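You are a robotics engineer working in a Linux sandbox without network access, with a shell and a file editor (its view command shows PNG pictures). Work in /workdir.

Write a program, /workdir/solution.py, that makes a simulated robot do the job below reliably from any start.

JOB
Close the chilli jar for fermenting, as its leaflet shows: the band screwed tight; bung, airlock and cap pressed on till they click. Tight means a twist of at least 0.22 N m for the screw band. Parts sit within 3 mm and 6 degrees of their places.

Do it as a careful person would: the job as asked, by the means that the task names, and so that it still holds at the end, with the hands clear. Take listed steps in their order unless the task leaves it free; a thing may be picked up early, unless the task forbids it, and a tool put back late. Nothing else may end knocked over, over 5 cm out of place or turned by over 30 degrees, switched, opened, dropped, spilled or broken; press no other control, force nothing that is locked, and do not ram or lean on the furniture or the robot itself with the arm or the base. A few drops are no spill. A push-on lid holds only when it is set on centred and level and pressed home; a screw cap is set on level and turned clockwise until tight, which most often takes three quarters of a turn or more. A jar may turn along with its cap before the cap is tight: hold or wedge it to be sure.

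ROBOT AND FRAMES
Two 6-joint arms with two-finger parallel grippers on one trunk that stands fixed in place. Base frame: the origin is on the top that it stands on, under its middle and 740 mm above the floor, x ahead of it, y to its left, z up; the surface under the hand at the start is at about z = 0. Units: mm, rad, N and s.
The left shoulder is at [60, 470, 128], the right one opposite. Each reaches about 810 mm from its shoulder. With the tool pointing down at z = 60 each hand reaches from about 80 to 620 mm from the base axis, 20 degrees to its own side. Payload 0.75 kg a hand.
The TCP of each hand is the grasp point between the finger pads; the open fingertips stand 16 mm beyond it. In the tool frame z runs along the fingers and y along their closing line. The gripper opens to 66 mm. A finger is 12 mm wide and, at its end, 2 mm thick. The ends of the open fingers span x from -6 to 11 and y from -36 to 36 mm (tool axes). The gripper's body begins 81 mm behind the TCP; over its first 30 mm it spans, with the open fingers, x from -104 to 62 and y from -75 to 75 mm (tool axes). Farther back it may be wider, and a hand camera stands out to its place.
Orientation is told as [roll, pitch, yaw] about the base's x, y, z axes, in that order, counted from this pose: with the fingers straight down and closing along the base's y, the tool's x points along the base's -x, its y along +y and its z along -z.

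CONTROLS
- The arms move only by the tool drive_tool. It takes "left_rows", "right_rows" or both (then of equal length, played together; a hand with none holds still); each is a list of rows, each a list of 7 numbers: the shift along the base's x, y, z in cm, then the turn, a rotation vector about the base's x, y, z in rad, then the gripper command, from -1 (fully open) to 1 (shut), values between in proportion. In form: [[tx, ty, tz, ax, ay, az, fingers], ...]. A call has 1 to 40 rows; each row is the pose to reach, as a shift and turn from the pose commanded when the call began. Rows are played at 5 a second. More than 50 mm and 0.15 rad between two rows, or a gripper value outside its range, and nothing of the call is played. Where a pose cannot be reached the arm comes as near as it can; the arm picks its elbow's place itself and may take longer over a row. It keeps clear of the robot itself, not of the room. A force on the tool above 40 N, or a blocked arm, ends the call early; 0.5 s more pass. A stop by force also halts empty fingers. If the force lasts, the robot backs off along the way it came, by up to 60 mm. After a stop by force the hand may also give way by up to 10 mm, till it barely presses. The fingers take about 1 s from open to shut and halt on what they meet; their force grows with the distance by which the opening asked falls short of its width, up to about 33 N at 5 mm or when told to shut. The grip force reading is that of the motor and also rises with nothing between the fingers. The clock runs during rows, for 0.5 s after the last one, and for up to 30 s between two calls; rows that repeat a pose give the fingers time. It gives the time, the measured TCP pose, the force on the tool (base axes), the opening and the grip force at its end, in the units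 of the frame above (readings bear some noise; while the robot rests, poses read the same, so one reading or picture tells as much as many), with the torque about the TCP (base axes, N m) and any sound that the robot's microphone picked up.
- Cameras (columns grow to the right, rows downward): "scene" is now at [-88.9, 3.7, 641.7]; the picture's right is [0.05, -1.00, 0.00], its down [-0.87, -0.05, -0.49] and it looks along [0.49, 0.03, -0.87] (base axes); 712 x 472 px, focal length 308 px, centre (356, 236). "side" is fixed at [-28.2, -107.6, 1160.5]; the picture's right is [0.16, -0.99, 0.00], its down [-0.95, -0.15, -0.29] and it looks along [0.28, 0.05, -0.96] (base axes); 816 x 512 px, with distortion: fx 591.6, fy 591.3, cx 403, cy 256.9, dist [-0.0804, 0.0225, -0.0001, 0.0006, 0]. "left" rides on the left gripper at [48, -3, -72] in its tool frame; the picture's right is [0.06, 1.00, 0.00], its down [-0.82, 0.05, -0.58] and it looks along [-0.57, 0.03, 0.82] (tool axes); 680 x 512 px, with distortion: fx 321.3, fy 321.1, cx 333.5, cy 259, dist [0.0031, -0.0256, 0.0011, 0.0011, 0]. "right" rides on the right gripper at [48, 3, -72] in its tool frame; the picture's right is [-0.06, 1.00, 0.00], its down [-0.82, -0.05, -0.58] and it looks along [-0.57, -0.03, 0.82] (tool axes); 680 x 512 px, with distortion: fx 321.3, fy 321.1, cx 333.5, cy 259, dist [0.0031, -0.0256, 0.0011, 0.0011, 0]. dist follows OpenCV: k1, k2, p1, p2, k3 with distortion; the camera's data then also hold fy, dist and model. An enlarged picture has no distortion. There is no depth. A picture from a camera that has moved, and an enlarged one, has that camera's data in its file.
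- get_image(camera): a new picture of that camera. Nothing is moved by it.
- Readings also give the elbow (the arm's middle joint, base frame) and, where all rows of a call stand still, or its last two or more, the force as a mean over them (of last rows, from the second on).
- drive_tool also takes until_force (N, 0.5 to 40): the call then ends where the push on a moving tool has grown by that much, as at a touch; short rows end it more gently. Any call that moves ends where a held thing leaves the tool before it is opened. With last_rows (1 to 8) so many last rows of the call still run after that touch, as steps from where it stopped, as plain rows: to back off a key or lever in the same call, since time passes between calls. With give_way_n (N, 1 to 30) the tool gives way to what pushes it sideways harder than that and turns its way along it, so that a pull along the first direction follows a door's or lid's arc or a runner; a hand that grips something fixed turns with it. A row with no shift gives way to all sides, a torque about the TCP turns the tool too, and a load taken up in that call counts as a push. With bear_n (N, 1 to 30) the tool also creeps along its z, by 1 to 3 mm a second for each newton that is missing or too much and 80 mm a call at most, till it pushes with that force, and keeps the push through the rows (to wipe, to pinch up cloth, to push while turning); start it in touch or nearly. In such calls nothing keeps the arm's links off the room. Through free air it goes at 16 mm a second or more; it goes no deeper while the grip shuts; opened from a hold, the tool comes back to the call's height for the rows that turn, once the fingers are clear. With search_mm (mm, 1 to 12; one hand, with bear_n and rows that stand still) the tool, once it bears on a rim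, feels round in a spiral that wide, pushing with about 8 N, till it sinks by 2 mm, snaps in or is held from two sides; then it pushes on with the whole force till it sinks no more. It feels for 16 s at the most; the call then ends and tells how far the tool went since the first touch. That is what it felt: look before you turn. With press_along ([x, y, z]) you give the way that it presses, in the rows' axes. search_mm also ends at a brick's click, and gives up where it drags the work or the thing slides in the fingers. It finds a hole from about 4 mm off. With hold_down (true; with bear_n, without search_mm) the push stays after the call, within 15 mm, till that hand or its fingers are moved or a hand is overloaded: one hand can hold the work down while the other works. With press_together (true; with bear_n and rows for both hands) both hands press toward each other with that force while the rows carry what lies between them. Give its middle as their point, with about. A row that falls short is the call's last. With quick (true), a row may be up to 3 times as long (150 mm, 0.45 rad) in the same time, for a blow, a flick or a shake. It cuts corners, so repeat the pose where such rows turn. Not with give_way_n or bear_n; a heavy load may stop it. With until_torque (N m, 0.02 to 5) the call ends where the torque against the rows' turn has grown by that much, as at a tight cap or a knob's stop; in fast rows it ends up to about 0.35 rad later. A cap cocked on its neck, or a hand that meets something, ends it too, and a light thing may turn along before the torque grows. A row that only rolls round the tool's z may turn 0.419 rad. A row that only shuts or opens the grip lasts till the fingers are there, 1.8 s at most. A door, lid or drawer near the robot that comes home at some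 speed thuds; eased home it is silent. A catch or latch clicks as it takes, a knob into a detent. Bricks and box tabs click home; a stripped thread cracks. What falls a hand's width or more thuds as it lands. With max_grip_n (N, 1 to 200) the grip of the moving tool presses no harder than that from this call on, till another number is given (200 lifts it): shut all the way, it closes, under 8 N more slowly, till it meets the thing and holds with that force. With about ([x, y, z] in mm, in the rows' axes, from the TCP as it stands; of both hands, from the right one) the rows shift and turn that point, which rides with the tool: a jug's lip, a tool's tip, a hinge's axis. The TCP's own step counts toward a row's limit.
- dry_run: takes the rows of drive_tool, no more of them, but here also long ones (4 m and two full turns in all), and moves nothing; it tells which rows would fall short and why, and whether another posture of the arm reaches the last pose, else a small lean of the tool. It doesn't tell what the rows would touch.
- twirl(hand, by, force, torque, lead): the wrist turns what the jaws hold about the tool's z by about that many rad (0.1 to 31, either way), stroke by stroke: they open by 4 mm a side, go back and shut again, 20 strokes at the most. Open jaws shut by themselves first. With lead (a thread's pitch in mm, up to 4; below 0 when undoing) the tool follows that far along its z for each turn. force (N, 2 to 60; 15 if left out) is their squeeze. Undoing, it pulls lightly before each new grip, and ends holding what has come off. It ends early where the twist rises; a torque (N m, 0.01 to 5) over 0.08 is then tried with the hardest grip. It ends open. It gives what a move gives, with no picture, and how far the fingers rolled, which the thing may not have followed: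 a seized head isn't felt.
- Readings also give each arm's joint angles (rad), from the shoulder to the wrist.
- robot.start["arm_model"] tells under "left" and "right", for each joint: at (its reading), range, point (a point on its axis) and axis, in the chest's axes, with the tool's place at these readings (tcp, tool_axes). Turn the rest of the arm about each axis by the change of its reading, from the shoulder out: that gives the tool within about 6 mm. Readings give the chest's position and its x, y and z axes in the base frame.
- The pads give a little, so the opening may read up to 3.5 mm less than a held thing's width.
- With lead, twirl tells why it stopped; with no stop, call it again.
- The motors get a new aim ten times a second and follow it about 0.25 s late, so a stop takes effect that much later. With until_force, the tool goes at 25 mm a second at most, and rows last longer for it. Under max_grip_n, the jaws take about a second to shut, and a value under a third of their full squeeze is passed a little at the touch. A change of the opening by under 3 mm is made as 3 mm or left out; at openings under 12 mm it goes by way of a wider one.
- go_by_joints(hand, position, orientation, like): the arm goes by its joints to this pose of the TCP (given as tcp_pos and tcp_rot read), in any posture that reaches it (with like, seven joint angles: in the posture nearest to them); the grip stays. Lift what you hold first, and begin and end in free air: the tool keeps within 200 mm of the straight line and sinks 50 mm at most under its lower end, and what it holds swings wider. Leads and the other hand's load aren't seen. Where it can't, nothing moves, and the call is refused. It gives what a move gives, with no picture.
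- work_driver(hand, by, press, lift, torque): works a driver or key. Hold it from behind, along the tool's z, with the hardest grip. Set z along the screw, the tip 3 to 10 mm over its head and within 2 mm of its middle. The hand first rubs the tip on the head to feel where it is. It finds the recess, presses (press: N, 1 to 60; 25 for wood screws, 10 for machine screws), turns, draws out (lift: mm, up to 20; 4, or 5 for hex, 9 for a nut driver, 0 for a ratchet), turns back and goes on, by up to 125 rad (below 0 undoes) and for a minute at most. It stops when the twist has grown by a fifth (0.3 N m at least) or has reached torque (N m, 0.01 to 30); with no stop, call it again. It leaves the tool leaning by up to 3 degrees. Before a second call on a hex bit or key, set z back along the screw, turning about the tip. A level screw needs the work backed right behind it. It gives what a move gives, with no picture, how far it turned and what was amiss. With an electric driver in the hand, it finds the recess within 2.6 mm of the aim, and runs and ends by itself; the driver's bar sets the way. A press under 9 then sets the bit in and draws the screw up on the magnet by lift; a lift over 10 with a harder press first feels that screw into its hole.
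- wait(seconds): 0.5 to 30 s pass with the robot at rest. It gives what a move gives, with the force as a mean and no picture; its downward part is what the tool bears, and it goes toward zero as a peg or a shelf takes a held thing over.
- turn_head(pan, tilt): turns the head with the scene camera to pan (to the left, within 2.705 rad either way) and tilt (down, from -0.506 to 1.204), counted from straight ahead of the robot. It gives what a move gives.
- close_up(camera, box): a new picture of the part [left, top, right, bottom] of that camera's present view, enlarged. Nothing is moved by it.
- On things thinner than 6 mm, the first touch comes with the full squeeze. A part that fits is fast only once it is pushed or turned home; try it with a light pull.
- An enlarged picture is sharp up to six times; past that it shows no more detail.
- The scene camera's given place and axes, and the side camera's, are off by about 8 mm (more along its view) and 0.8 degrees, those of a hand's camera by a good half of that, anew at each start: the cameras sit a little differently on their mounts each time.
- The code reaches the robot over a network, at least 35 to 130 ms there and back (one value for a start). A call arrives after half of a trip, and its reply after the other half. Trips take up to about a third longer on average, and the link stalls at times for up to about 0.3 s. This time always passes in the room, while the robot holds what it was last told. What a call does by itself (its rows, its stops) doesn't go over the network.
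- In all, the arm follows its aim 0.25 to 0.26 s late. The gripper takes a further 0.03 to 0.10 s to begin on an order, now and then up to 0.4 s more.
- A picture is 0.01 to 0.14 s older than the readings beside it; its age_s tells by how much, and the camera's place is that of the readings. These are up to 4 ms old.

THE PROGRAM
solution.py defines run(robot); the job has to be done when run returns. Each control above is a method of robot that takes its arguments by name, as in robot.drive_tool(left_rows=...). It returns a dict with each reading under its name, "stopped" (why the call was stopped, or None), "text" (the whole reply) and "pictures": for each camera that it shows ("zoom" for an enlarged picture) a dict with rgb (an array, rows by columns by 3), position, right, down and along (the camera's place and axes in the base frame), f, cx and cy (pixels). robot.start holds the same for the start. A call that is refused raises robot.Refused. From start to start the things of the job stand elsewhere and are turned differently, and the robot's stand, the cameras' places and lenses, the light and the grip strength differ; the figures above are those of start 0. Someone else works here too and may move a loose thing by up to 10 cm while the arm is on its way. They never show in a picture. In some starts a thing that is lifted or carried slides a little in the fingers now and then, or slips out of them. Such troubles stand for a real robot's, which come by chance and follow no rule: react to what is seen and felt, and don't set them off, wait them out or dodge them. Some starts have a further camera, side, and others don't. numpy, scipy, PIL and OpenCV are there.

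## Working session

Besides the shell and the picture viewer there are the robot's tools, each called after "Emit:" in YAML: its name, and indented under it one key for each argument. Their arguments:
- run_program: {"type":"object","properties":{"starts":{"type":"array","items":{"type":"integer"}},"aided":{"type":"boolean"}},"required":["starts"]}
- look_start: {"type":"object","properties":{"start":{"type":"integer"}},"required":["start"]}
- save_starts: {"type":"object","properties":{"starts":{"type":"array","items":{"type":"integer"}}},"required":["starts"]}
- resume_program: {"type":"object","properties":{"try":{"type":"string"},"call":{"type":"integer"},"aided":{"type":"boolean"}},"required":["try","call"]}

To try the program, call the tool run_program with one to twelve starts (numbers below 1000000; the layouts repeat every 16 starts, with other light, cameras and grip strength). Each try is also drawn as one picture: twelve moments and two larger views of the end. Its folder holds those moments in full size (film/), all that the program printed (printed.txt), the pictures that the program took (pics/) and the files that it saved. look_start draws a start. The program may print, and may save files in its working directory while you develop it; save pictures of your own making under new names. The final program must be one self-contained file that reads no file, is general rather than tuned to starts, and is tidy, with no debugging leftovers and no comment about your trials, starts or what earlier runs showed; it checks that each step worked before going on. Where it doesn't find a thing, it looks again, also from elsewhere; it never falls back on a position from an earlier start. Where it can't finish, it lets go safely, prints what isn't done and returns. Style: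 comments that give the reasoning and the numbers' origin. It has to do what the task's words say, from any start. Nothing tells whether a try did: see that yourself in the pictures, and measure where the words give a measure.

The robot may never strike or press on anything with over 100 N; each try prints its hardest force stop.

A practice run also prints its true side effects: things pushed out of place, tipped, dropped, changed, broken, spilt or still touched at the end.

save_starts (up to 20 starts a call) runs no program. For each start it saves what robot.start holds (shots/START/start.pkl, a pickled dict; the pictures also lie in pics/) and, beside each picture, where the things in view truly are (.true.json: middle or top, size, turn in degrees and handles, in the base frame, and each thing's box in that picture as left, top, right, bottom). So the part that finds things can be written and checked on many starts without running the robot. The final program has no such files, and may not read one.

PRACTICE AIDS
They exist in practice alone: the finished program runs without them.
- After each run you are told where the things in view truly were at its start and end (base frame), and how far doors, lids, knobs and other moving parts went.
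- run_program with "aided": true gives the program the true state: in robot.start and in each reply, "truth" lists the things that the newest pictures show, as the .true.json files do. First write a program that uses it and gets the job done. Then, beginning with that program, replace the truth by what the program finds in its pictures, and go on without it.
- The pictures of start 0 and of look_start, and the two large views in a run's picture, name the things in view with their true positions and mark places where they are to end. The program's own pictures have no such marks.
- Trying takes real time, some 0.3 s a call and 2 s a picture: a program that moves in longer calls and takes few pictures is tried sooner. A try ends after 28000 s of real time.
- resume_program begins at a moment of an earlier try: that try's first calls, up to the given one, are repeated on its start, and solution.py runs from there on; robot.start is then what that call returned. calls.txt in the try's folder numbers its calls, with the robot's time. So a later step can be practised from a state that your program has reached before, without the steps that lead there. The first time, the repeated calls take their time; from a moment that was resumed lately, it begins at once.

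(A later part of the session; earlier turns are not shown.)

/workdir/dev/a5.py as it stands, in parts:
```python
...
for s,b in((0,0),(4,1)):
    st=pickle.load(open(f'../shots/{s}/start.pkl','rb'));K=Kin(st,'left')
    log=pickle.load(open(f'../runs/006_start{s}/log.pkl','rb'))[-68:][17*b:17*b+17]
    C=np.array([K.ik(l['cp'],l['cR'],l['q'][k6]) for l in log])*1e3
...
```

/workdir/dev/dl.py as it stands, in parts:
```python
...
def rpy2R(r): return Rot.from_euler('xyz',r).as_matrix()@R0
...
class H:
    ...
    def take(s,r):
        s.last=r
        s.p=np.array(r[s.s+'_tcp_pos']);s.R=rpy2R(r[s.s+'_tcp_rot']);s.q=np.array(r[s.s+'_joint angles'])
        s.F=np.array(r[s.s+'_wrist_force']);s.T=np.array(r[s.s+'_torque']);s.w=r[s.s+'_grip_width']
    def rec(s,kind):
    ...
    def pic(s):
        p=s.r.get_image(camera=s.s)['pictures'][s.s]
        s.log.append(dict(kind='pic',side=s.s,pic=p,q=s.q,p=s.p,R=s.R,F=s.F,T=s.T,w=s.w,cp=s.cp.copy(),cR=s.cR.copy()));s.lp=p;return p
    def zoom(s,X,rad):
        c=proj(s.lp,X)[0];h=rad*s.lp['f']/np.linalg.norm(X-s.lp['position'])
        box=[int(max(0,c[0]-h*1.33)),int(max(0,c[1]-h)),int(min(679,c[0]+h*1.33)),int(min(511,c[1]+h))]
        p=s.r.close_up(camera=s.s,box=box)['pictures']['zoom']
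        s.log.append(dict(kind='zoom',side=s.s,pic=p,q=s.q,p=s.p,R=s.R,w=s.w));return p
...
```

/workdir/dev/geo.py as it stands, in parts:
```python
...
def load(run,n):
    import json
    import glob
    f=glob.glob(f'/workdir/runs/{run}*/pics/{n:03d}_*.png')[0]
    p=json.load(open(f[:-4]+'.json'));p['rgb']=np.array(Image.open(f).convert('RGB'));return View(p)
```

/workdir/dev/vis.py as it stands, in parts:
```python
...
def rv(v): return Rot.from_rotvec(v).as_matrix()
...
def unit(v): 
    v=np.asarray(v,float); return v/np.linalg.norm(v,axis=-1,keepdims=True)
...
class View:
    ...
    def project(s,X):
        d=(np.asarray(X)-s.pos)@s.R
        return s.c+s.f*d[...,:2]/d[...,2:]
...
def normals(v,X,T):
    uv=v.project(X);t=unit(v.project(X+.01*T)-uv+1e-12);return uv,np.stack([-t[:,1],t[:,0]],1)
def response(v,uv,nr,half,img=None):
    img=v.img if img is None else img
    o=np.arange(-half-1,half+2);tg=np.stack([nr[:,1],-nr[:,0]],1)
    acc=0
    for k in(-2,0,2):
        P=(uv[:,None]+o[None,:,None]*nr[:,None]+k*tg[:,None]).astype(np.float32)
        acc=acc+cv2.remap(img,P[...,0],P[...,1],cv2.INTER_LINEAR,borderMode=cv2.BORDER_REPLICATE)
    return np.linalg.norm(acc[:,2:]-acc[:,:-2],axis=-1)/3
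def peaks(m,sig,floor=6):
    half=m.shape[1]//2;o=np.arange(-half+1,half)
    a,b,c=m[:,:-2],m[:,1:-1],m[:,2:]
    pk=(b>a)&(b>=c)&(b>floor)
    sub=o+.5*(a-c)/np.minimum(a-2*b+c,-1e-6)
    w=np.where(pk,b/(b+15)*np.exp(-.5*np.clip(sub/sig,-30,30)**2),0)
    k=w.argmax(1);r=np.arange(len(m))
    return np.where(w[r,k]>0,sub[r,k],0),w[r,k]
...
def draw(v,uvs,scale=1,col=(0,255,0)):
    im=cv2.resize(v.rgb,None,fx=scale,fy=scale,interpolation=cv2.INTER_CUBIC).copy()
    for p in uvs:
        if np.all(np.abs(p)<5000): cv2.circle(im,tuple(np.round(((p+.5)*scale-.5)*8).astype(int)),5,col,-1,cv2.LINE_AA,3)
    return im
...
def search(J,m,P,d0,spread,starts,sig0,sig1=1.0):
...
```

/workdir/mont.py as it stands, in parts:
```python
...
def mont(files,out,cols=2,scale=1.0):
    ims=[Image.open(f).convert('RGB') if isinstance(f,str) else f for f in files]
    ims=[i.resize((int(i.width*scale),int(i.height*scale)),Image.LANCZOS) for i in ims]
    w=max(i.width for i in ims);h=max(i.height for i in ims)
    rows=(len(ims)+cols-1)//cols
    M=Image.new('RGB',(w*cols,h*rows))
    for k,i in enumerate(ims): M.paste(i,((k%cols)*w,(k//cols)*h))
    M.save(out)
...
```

```bash
cd /workdir
cd dev; cat > f1.py <<'E'
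from geo import *
from dl import rpy2R
import glob,json
np.set_printoptions(precision=2,suppress=True,linewidth=200)
def lines(w,xa,xb,y0,t,sa,sb,si,so,sbo):
    X=[];T=[]
    for s in(-1,1):
        y=w/2+y0
        segs=[([xa,y,16],[xa-sa*45,y+si*45,-29],18),([xb,y,16],[xa,y,16],6),([xb,y+t,16],[xb+sbo*30,y+t+so*30,-14],14),([xb,y,16],[xb,y+t,16],1),([xb,y,16],[xb+sb*40,y+si*40,-24],10)]
        for a,b,n in segs:
            a=np.array(a)*[1,s,1];b=np.array(b)*[1,s,1]
            for k in range(n):X.append(a+(b-a)*(k+.5)/n);T.append(unit(b-a))
    return np.array(X),np.array(T)
par=dict(xa=-3.5,xb=7,y0=0,t=1.8,sa=.35,sb=.35,si=.085,so=.38,sbo=.35)
views=[]
def toolview(pic,p,R):
    v=View(pic);v.pos=(v.pos-p)@R;v.R=R.T@v.R;return v
for s in range(16):
    st=pickle.load(open(f'../shots/{s}/start.pkl','rb'))
    for h in('left','right'):views.append((toolview(st['pictures'][h],np.array(st[h+'_tcp_pos']),rpy2R(st[h+'_tcp_rot'])),st[h+'_grip_width'],f'{s}{h}'))
nom={h:(views[i][0].pos.copy(),views[i][0].R.copy()) for i,h in enumerate(('left','right'))}
print(np.mean([v[0].pos for v in views[::2]],0),np.std([v[0].pos for v in views[::2]],0),np.mean([v[0].pos for v in views[1::2]],0))
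for s in(0,3,4):
    fs=sorted(glob.glob(f'../runs/006_start{s}/pics/*zoom.png'))[-2:]
    for f,w in zip(fs,(65.9,33)):
        v=load(f'006_start{s}',int(f.split('/')[-1][:3]));v.pos,v.R=nom['left'][0].copy(),nom['left'][1].copy();views.append((v,w,f'{s}left'))
keys=sorted({k for _,_,k in views});M={k:np.zeros(6) for k in keys}
def W(X,m):return (X-[48,0,-72])@rv(m[3:]).T+[48,0,-72]+m[:3]
P=np.diag([3.**-2]*3+[.007**-2]*3)
for v,w,k in views[:32]:
    X,T=lines(w,**par)
    for spread,starts,sig in((10,300,3),(3,50,2)):
        Y=W(X,M[k]);uv,nr=normals(v,Y,T);J=np.stack([((v.project(W(X,M[k]+e*1e-4))-uv)*nr).sum(1)/1e-4 for e in np.eye(6)],1)
        d,ww,A=search(J,response(v,uv,nr,35),P,-M[k],spread,starts,sig,1.5);M[k]+=d
free=list(par)
for sig in(4,3,3,2,2,1.5,1,1):
    Js=[];es=[];ws=[]
    for v,w,k in views:
        X,T=lines(w,**par);m=M[k];uv,nr=normals(v,W(X,m),T);z=v.f/321
        e,ww=peaks(response(v,uv,nr,int(3*sig*z)+2),sig*z);J=np.zeros((len(X),6*len(keys)+len(free)));i=keys.index(k)
        J[:,6*i:6*i+6]=np.stack([((v.project(W(X,m+e_*1e-4))-uv)*nr).sum(1)/1e-4 for e_ in np.eye(6)],1)
        for j,nm in enumerate(free):
            q=dict(par);q[nm]+=1e-3;J[:,6*len(keys)+j]=((v.project(W(lines(w,**q)[0],m))-uv)*nr).sum(1)/1e-3
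        Js.append(J);es.append(e);ws.append(ww*4)
    J=np.vstack(Js);e=np.concatenate(es);w=np.concatenate(ws);Pd=np.r_[np.tile(np.diag(P),len(keys)),[1]*4,[400]*5];x=np.r_[np.concatenate([M[k] for k in keys]),np.zeros(len(free))]
    d=np.linalg.solve(J.T@(J*w[:,None])+np.diag(Pd),J.T@(w*e)-Pd*x)
    for i,k in enumerate(keys):M[k]+=d[6*i:6*i+6]
    for j,nm in enumerate(free):par[nm]+=d[6*len(keys)+j]
print({k:round(float(x),3) for k,x in par.items()},np.sqrt((w*e*e).sum()/w.sum()))
A=np.array([M[k] for k in keys])*[1,1,1,1e3,1e3,1e3];print(A.mean(0),A.std(0),M['0left']*[1,1,1,1e3,1e3,1e3])
mont([Image.fromarray(draw(v,v.project(W(lines(w,**par)[0],M[k])))) for v,w,k in [views[i] for i in(0,15,34,35)]],'../tmp/a.png',2,1)
E
python3 f1.py
```

```text
[ 47.25  -2.88 -72.26] [0.61 0.47 0.58] [ 47.45   2.89 -72.13]
{'xa': -2.562, 'xb': 7.769, 'y0': -0.096, 't': 0.605, 'sa': 0.361, 'sb': 0.312, 'si': 0.098, 'so': 0.301, 'sbo': 0.243} 0.5451920897744533
[ 0.   -0.12  1.55 -0.63  0.49  2.78] [ 2.3   2.22  3.09  6.23  7.93 16.88] [ 2.06 -2.49  1.16 -2.92 -9.62  7.63]
```

View /workdir/tmp/a.png

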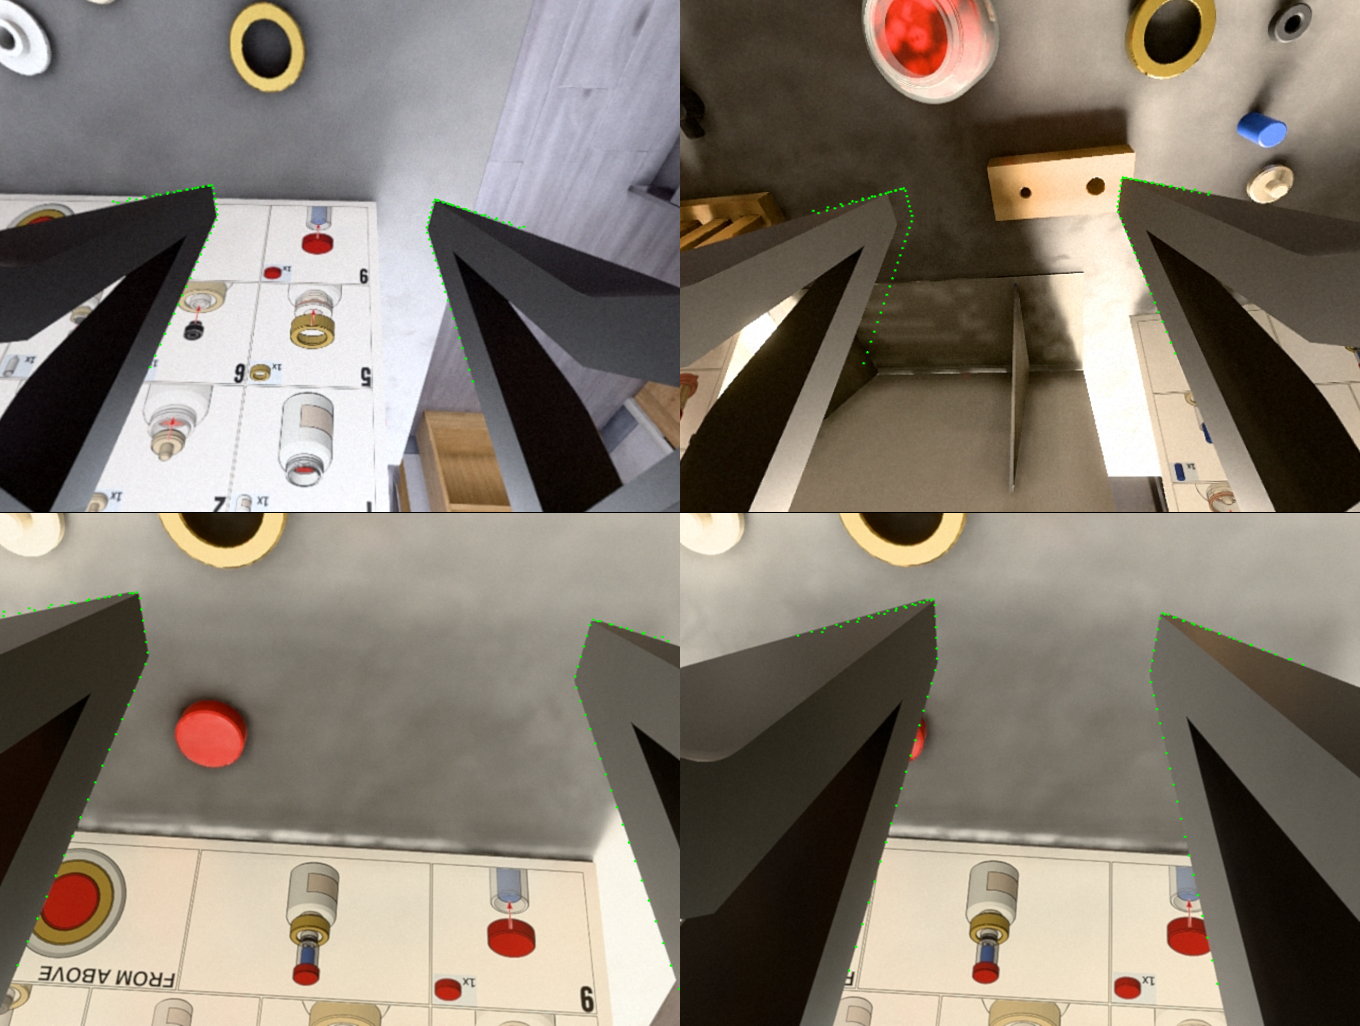

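```bash
cd /workdir; ls; wc -l dev/*.py; cat dev/kin.py dev/dl.py
```

```text
dev
mont.py
pics
runs
shots
solution.py
start0
tmp
   10 dev/a1.py
   19 dev/a2.py
   50 dev/a3.py
   15 dev/a4.py
   10 dev/a5.py
   12 dev/a6.py
   49 dev/dl.py
   51 dev/f1.py
   20 dev/g1.py
    7 dev/g2.py
   38 dev/geo.py
   21 dev/kin.py
    9 dev/shapes.py
  135 dev/vis.py
  446 total
import numpy as np,pickle
from vis import rv,lg
class Kin:
    def __init__(s,start,side):
        m=start['arm_model'][side];k=[0,1,3,4,5,6];o=np.array(start['chest position'])
        s.at=np.array(m['at'])[k];s.pt=np.array(m['point'])[k]+o;s.ax=np.array(m['axis'])[k];s.ax/=np.linalg.norm(s.ax,axis=1)[:,None]
        s.tcp=np.array(m['tcp'])+o;s.R=np.array(m['tool_axes']).T;s.range=np.array(m['range'])[k]
    def fk(s,q):
        R=np.eye(3);t=np.zeros(3);A=[];P=[]
        for i in range(6):
            A.append(R@s.ax[i]);P.append(R@s.pt[i]+t)
            Q=rv(s.ax[i]*(q[i]-s.at[i]));t=t+R@(s.pt[i]-Q@s.pt[i]);R=R@Q
        p=R@s.tcp+t;A=np.array(A);P=np.array(P)
        return p,R@s.R,np.vstack([np.cross(A,p-P).T,A.T]),P,A
    def ik(s,p,R,q):
        q=np.array(q,float)
        for _ in range(30):
            p1,R1,J,_,_=s.fk(q);e=np.r_[p-p1,lg(R@R1.T)]
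            q=q+np.linalg.solve(J,e)
            if np.abs(e).max()<1e-5:break
        return q
import numpy as np, pickle, json, time
from scipy.spatial.transform import Rotation as Rot
R0=np.diag([-1.,1,-1])
def rpy2R(r): return Rot.from_euler('xyz',r).as_matrix()@R0
def R2rpy(R): return Rot.from_matrix(R@R0.T).as_euler('xyz')
def rv(v): return Rot.from_rotvec(v).as_matrix()
def lg(R): return Rot.from_matrix(R).as_rotvec()
def toolR(yaw,lean=0.,roll=0.):
    return rv([0,0,yaw])@rv([0,-lean,0])@R0@rv([0,0,roll])
def proj(p,X):
    d=np.atleast_2d(X)-p['position']
    z=d@p['along']
    return np.stack([p['cx']+p['f']*(d@p['right'])/z,p['cy']+p['f']*(d@p['down'])/z],-1)
class H:
    def __init__(s,robot,side,log):
        s.r=robot;s.s=side;s.log=log;s.g=-1
        s.take(robot.start); s.cp=s.p.copy(); s.cR=s.R.copy()
    def take(s,r):
        s.last=r
        s.p=np.array(r[s.s+'_tcp_pos']);s.R=rpy2R(r[s.s+'_tcp_rot']);s.q=np.array(r[s.s+'_joint angles'])
        s.F=np.array(r[s.s+'_wrist_force']);s.T=np.array(r[s.s+'_torque']);s.w=r[s.s+'_grip_width']
    def rec(s,kind):
        s.log.append(dict(kind=kind,side=s.s,cp=s.cp.copy(),cR=s.cR.copy(),p=s.p,R=s.R,q=s.q,F=s.F,T=s.T,t=s.last['time'],w=s.w))
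    def jgo(s,p,R):
        r=s.r.go_by_joints(hand=s.s,position=[float(x) for x in p],orientation=[float(x) for x in R2rpy(R)])
        s.take(r);s.cp=np.array(p,float);s.cR=R.copy();s.rec('jgo')
    def go(s,p,R=None,step=30.,hold=1,g=None,**kw):
        if R is None:R=s.cR
        if g is not None:s.g=g
        d=np.array(p,float)-s.cp;w=lg(R@s.cR.T)
        n=int(max(1,np.ceil(np.linalg.norm(d)/step),np.ceil(np.linalg.norm(w)/.14)))
        rows=[list(d*k/n/10)+list(w*k/n)+[s.g] for k in range(1,n+1)];rows+=[rows[-1]]*hold
        r=s.r.drive_tool(**{s.s+'_rows':[[float(x) for x in q] for q in rows]},**kw)
        s.take(r);s.cp=np.array(p,float);s.cR=R.copy();s.rec('go')
        if r['stopped']:print('STOP',r['stopped'])
        return r
    def pic(s):
        p=s.r.get_image(camera=s.s)['pictures'][s.s]
        s.log.append(dict(kind='pic',side=s.s,pic=p,q=s.q,p=s.p,R=s.R,F=s.F,T=s.T,w=s.w,cp=s.cp.copy(),cR=s.cR.copy()));s.lp=p;return p
    def zoom(s,X,rad):
        c=proj(s.lp,X)[0];h=rad*s.lp['f']/np.linalg.norm(X-s.lp['position'])
        box=[int(max(0,c[0]-h*1.33)),int(max(0,c[1]-h)),int(min(679,c[0]+h*1.33)),int(min(511,c[1]+h))]
        p=s.r.close_up(camera=s.s,box=box)['pictures']['zoom']
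        s.log.append(dict(kind='zoom',side=s.s,pic=p,q=s.q,p=s.p,R=s.R,w=s.w));return p
    def view(s,X,yaw,lean,dist):
        R=toolR(yaw,lean)
        d=np.array([-np.sin(.25),0,np.cos(.25)])
        p=np.array(X)-R@(np.array([48,0,-72])+d*dist)
        s.go(p,R,hold=2)
```

```bash
cd /workdir; cat dev/vis.py dev/shapes.py
```

```text
import numpy as np, cv2
from scipy.spatial.transform import Rotation as Rot
def rv(v): return Rot.from_rotvec(v).as_matrix()
def lg(R): return Rot.from_matrix(R).as_rotvec()
def unit(v): 
    v=np.asarray(v,float); return v/np.linalg.norm(v,axis=-1,keepdims=True)
def frame(a):
    a=unit(a); x=unit(np.cross([0,1,0] if abs(a[1])<.8 else [1,0,0],a)); return np.stack([x,np.cross(a,x),a],1)
class View:
    def __init__(s,p):
        img=p['rgb']; s.f=p['f']; s.c=np.array([p['cx'],p['cy']])-.5
        if p.get('dist') is not None:
            K=np.array([[p['f'],0,s.c[0]],[0,p.get('fy',p['f']),s.c[1]],[0,0,1]]);K2=K.copy();K2[1,1]=s.f
            img=cv2.undistort(img,K,np.array(p['dist'],float),None,K2)
        s.rgb=img; s.img=cv2.GaussianBlur(img.astype(np.float32),(0,0),.7)
        s.pos=np.array(p['position'],float)
        s.R=Rot.from_matrix(np.stack([p['right'],p['down'],p['along']],1)).as_matrix()
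    def project(s,X):
        d=(np.asarray(X)-s.pos)@s.R
        return s.c+s.f*d[...,:2]/d[...,2:]
    def ray(s,uv):
        uv=np.asarray(uv,float)
        return unit(np.concatenate([(uv-s.c)/s.f,np.ones(uv.shape[:-1]+(1,))],-1)@s.R.T)
class Shape:
    def __init__(s,prof,clear=False):
        s.prof=np.array(prof,float);s.clear=clear
        s.lo=s.prof[:,1].min()-1;s.size=np.hypot(2*s.prof[:,0].max(),np.ptp(s.prof[:,1]))
        m=np.zeros((int((s.prof[:,1].max()-s.lo)*10)+12,int(s.prof[:,0].max()*10)+12),np.uint8)
        cv2.fillPoly(m,[np.round((s.prof-[0,s.lo])*10).astype(np.int32)],1)
        s.mask=cv2.erode(m,np.ones((3,3),np.uint8))
    def hides(s,X,eye):
        if s.clear: return np.zeros(len(X),bool)
        d=unit(eye-X); t=np.concatenate([np.arange(.3,3,.3),np.arange(3,s.size,.8)])
        P=X[:,None]+t[None,:,None]*d[:,None]
        r=np.clip(np.hypot(P[...,0],P[...,1])*10+.5,0,s.mask.shape[1]-1).astype(int)
        z=np.clip((P[...,2]-s.lo)*10+.5,0,s.mask.shape[0]-1).astype(int)
        return s.mask[z,r].any(1)
    def edges(s,eye,gap):
        # returns per-sample (i,j,t,phi): point = lerp(prof[i],prof[j],t) at angle phi
        out=[];n=len(s.prof);rho=np.hypot(eye[0],eye[1]);pe=np.arctan2(eye[1],eye[0])
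        for i,(r,z) in enumerate(s.prof):
            if r>0:
                k=max(8,int(6.28*r/gap));out+=[(i,i,0,p) for p in np.arange(k)*2*np.pi/k]
            j=(i+1)%n;dr,dz=s.prof[j]-s.prof[i]
            if (dz>1.5 or (s.clear and abs(dz)>1.5)) and r>0 and rho>0:
                c=(r+dr*(eye[2]-z)/dz)/rho
                if abs(c)<1:
                    k=max(1,int(np.hypot(dr,dz)/gap))
                    out+=[(i,j,(m+.5)/k,pe+sg*np.arccos(c)) for m in range(k) for sg in(-1,1)]
        S=np.array(out);X,T=s.points(S,s.prof)
        ok=~s.hides(X,eye)
        return S[ok]
    @staticmethod
    def points(S,prof):
        i,j=S[:,0].astype(int),S[:,1].astype(int);d=prof[j]-prof[i];p=prof[i]+S[:,2:3]*d
        c,sn=np.cos(S[:,3]),np.sin(S[:,3])
        X=np.stack([p[:,0]*c,p[:,0]*sn,p[:,1]],1)
        T=np.where((i==j)[:,None],np.stack([-sn,c,0*c],1),np.stack([d[:,0]*c,d[:,0]*sn,d[:,1]],1))
        return X,unit(T)
def normals(v,X,T):
    uv=v.project(X);t=unit(v.project(X+.01*T)-uv+1e-12);return uv,np.stack([-t[:,1],t[:,0]],1)
def response(v,uv,nr,half,img=None):
    img=v.img if img is None else img
    o=np.arange(-half-1,half+2);tg=np.stack([nr[:,1],-nr[:,0]],1)
    acc=0
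    for k in(-2,0,2):
        P=(uv[:,None]+o[None,:,None]*nr[:,None]+k*tg[:,None]).astype(np.float32)
        acc=acc+cv2.remap(img,P[...,0],P[...,1],cv2.INTER_LINEAR,borderMode=cv2.BORDER_REPLICATE)
    return np.linalg.norm(acc[:,2:]-acc[:,:-2],axis=-1)/3
def peaks(m,sig,floor=6):
    half=m.shape[1]//2;o=np.arange(-half+1,half)
    a,b,c=m[:,:-2],m[:,1:-1],m[:,2:]
    pk=(b>a)&(b>=c)&(b>floor)
    sub=o+.5*(a-c)/np.minimum(a-2*b+c,-1e-6)
    w=np.where(pk,b/(b+15)*np.exp(-.5*np.clip(sub/sig,-30,30)**2),0)
    k=w.argmax(1);r=np.arange(len(m))
    return np.where(w[r,k]>0,sub[r,k],0),w[r,k]
def coarse(v,uv,nr,reach,blur=1.5):
    g=cv2.GaussianBlur(v.img,(0,0),blur);gx=cv2.Sobel(g,-1,1,0)/4;gy=cv2.Sobel(g,-1,0,1)/4
    A=(gx*gx-gy*gy).sum(-1);B=2*(gx*gy).sum(-1);m=(gx*gx+gy*gy).sum(-1)+8**2
    A=np.pad(A/m,reach);B=np.pad(B/m,reach);sc=0;h,w=m.shape
    for (x,y),(a,b) in zip(np.round(uv).astype(int),nr):
        if 0<=x<w and 0<=y<h: sc=sc+A[y:y+2*reach+1,x:x+2*reach+1]*(a*a-b*b)+B[y:y+2*reach+1,x:x+2*reach+1]*2*a*b
    sc=sc/len(uv);y,x=np.unravel_index(sc.argmax(),sc.shape)
    return np.array([x-reach,y-reach]),sc.max()
def draw(v,uvs,scale=1,col=(0,255,0)):
    im=cv2.resize(v.rgb,None,fx=scale,fy=scale,interpolation=cv2.INTER_CUBIC).copy()
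    for p in uvs:
        if np.all(np.abs(p)<5000): cv2.circle(im,tuple(np.round(((p+.5)*scale-.5)*8).astype(int)),5,col,-1,cv2.LINE_AA,3)
    return im
def peak_table(m,floor=5):
    """nearest peak (offset,strength) for each integer offset"""
    half=m.shape[1]//2-1;o=np.arange(-half,half+1)
    a,b,c=m[:,:-2],m[:,1:-1],m[:,2:]
    pk=(b>a)&(b>=c)&(b>floor)
    sub=o+.5*(a-c)/np.minimum(a-2*b+c,-1e-6);st=np.where(pk,b/(b+15),0)
    idx=np.arange(len(o));lo=np.maximum.accumulate(np.where(pk,idx,-999),1);hi=np.minimum.accumulate(np.where(pk,idx,999)[:,::-1],1)[:,::-1]
    k=np.clip(np.where(idx-lo<=hi-idx,lo,hi),0,len(o)-1);r=np.arange(len(m))[:,None]
    return np.where(st[r,k]>0,sub[r,k],0),st[r,k]
RNG=np.random.default_rng(0)
def search(J,m,P,d0,spread,starts,sig0,sig1=1.0):
    off,st=peak_table(m);half=off.shape[1]//2;r=np.arange(len(J))
    C=np.linalg.inv(J.T@J/len(J)/spread**2*2+P)
    D=RNG.multivariate_normal(np.zeros(len(P)),C,starts);D[0]=0
    JJ=(J[:,:,None]*J[:,None,:]).reshape(len(J),-1)
    for sig in list(np.geomspace(sig0,sig1,8))+[sig1]:
        O=D@J.T;k=np.clip(np.round(O).astype(int)+half,0,2*half);e=off[r,k]
        w=st[r,k]*np.exp(-.5*np.minimum(((e-O)/sig)**2,50))
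        score=w.sum(1)*.1-.5*np.einsum('ki,ij,kj->k',D-d0,P,D-d0)
        A=(w@JJ).reshape(-1,len(P),len(P))*.1/sig**2+P
        Dn=np.linalg.solve(A,((w*e)@J*.1/sig**2+P@d0)[...,None])[...,0];Dp=D;D=Dn
    b=score.argmax();return D[b],w[b],A[b]
def fit(v,sh,c,a,psig=10,tsig=.07,reach=None,gap=None,mask=None):
    c0=np.array(c,float);R0=frame(a);c=c0.copy();R=R0.copy()
    px=v.f/((c-v.pos)@v.R[:,2]);gap=gap or sh.size/45
    def model(c,R):
        S=sh.edges((v.pos-c)@R,gap);X,T=Shape.points(S,sh.prof);W=X@R.T+c;uv,nr=normals(v,W,T@R.T)
        ok=(uv>3).all(1)&(uv<np.array(v.rgb.shape[1::-1])-4).all(1)
        if mask is not None: ok&=mask(W,uv)
        return X[ok],W[ok],uv[ok],nr[ok]
    if reach:
        best=None
        for sc in np.linspace(-2,2,9)*psig:
            c1=c0+unit(c0-v.pos)*sc;X,W,uv,nr=model(c1,R);d,s=coarse(v,uv,nr,int(reach*px),max(1.5,px*.5))
            if best is None or s>best[0]:
                Q=rv(np.cross(unit(c1-v.pos),v.ray(v.project(c1)+d)));best=(s,v.pos+Q@(c1-v.pos),Q@R)
        _,c,R=best
    P=np.diag([psig**-2]*3+[tsig**-2]*2)
    for spread,starts,sig0 in((2*px,150,.6*px),(.7*px,60,.3*px),(1,1,1.5)):
        X,W,uv,nr=model(c,R);dn=lambda W2:((v.project(W2)-uv)*nr).sum(1)
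        J=np.stack([dn(W+e*.01)/.01 for e in np.eye(3)]+[dn(X@(rv(R[:,m]*1e-4)@R).T+c)/1e-4 for m in(0,1)],1)
        d0=np.r_[c0-c,np.cross(R[:,2],R0[:,2])@R[:,:2]]
        d,w,A=search(J,response(v,uv,nr,int(3*spread)+5),P,d0,spread,starts,max(sig0,1.5))
        c=c+d[:3];R=rv(R[:,:2]@d[3:])@R
    return c,R,w.mean(),np.linalg.inv(A)
from vis import *
SH={
'screw band':Shape([(28.05,0),(30.2,0),(30.2,18.8),(29,20),(20.25,20),(20.25,17),(28.05,17)]),
'stoneware weight':Shape([(0,0),(16.5,0),(18.5,2),(18.5,8),(16.5,10),(7,10),(7,20.5),(5.5,22),(0,22)]),
'airlock cap':Shape([(0,0),(19.5,0),(19.5,11.6),(18.3,12.8),(0,12.8)]),
'airlock float':Shape([(0,0),(10,0),(10,34.7),(9,35.7),(0,35.7)]),
'lid insert':Shape([(8,0),(18.5,0),(19.5,1),(19.5,5),(26,5),(26,8.3),(13,8.3),(13,17),(8,17)]),
'rubber seal':Shape([(22.6,0),(25.5,0),(26,.5),(26,3.5),(25.5,4),(22.6,4)]),
}
```

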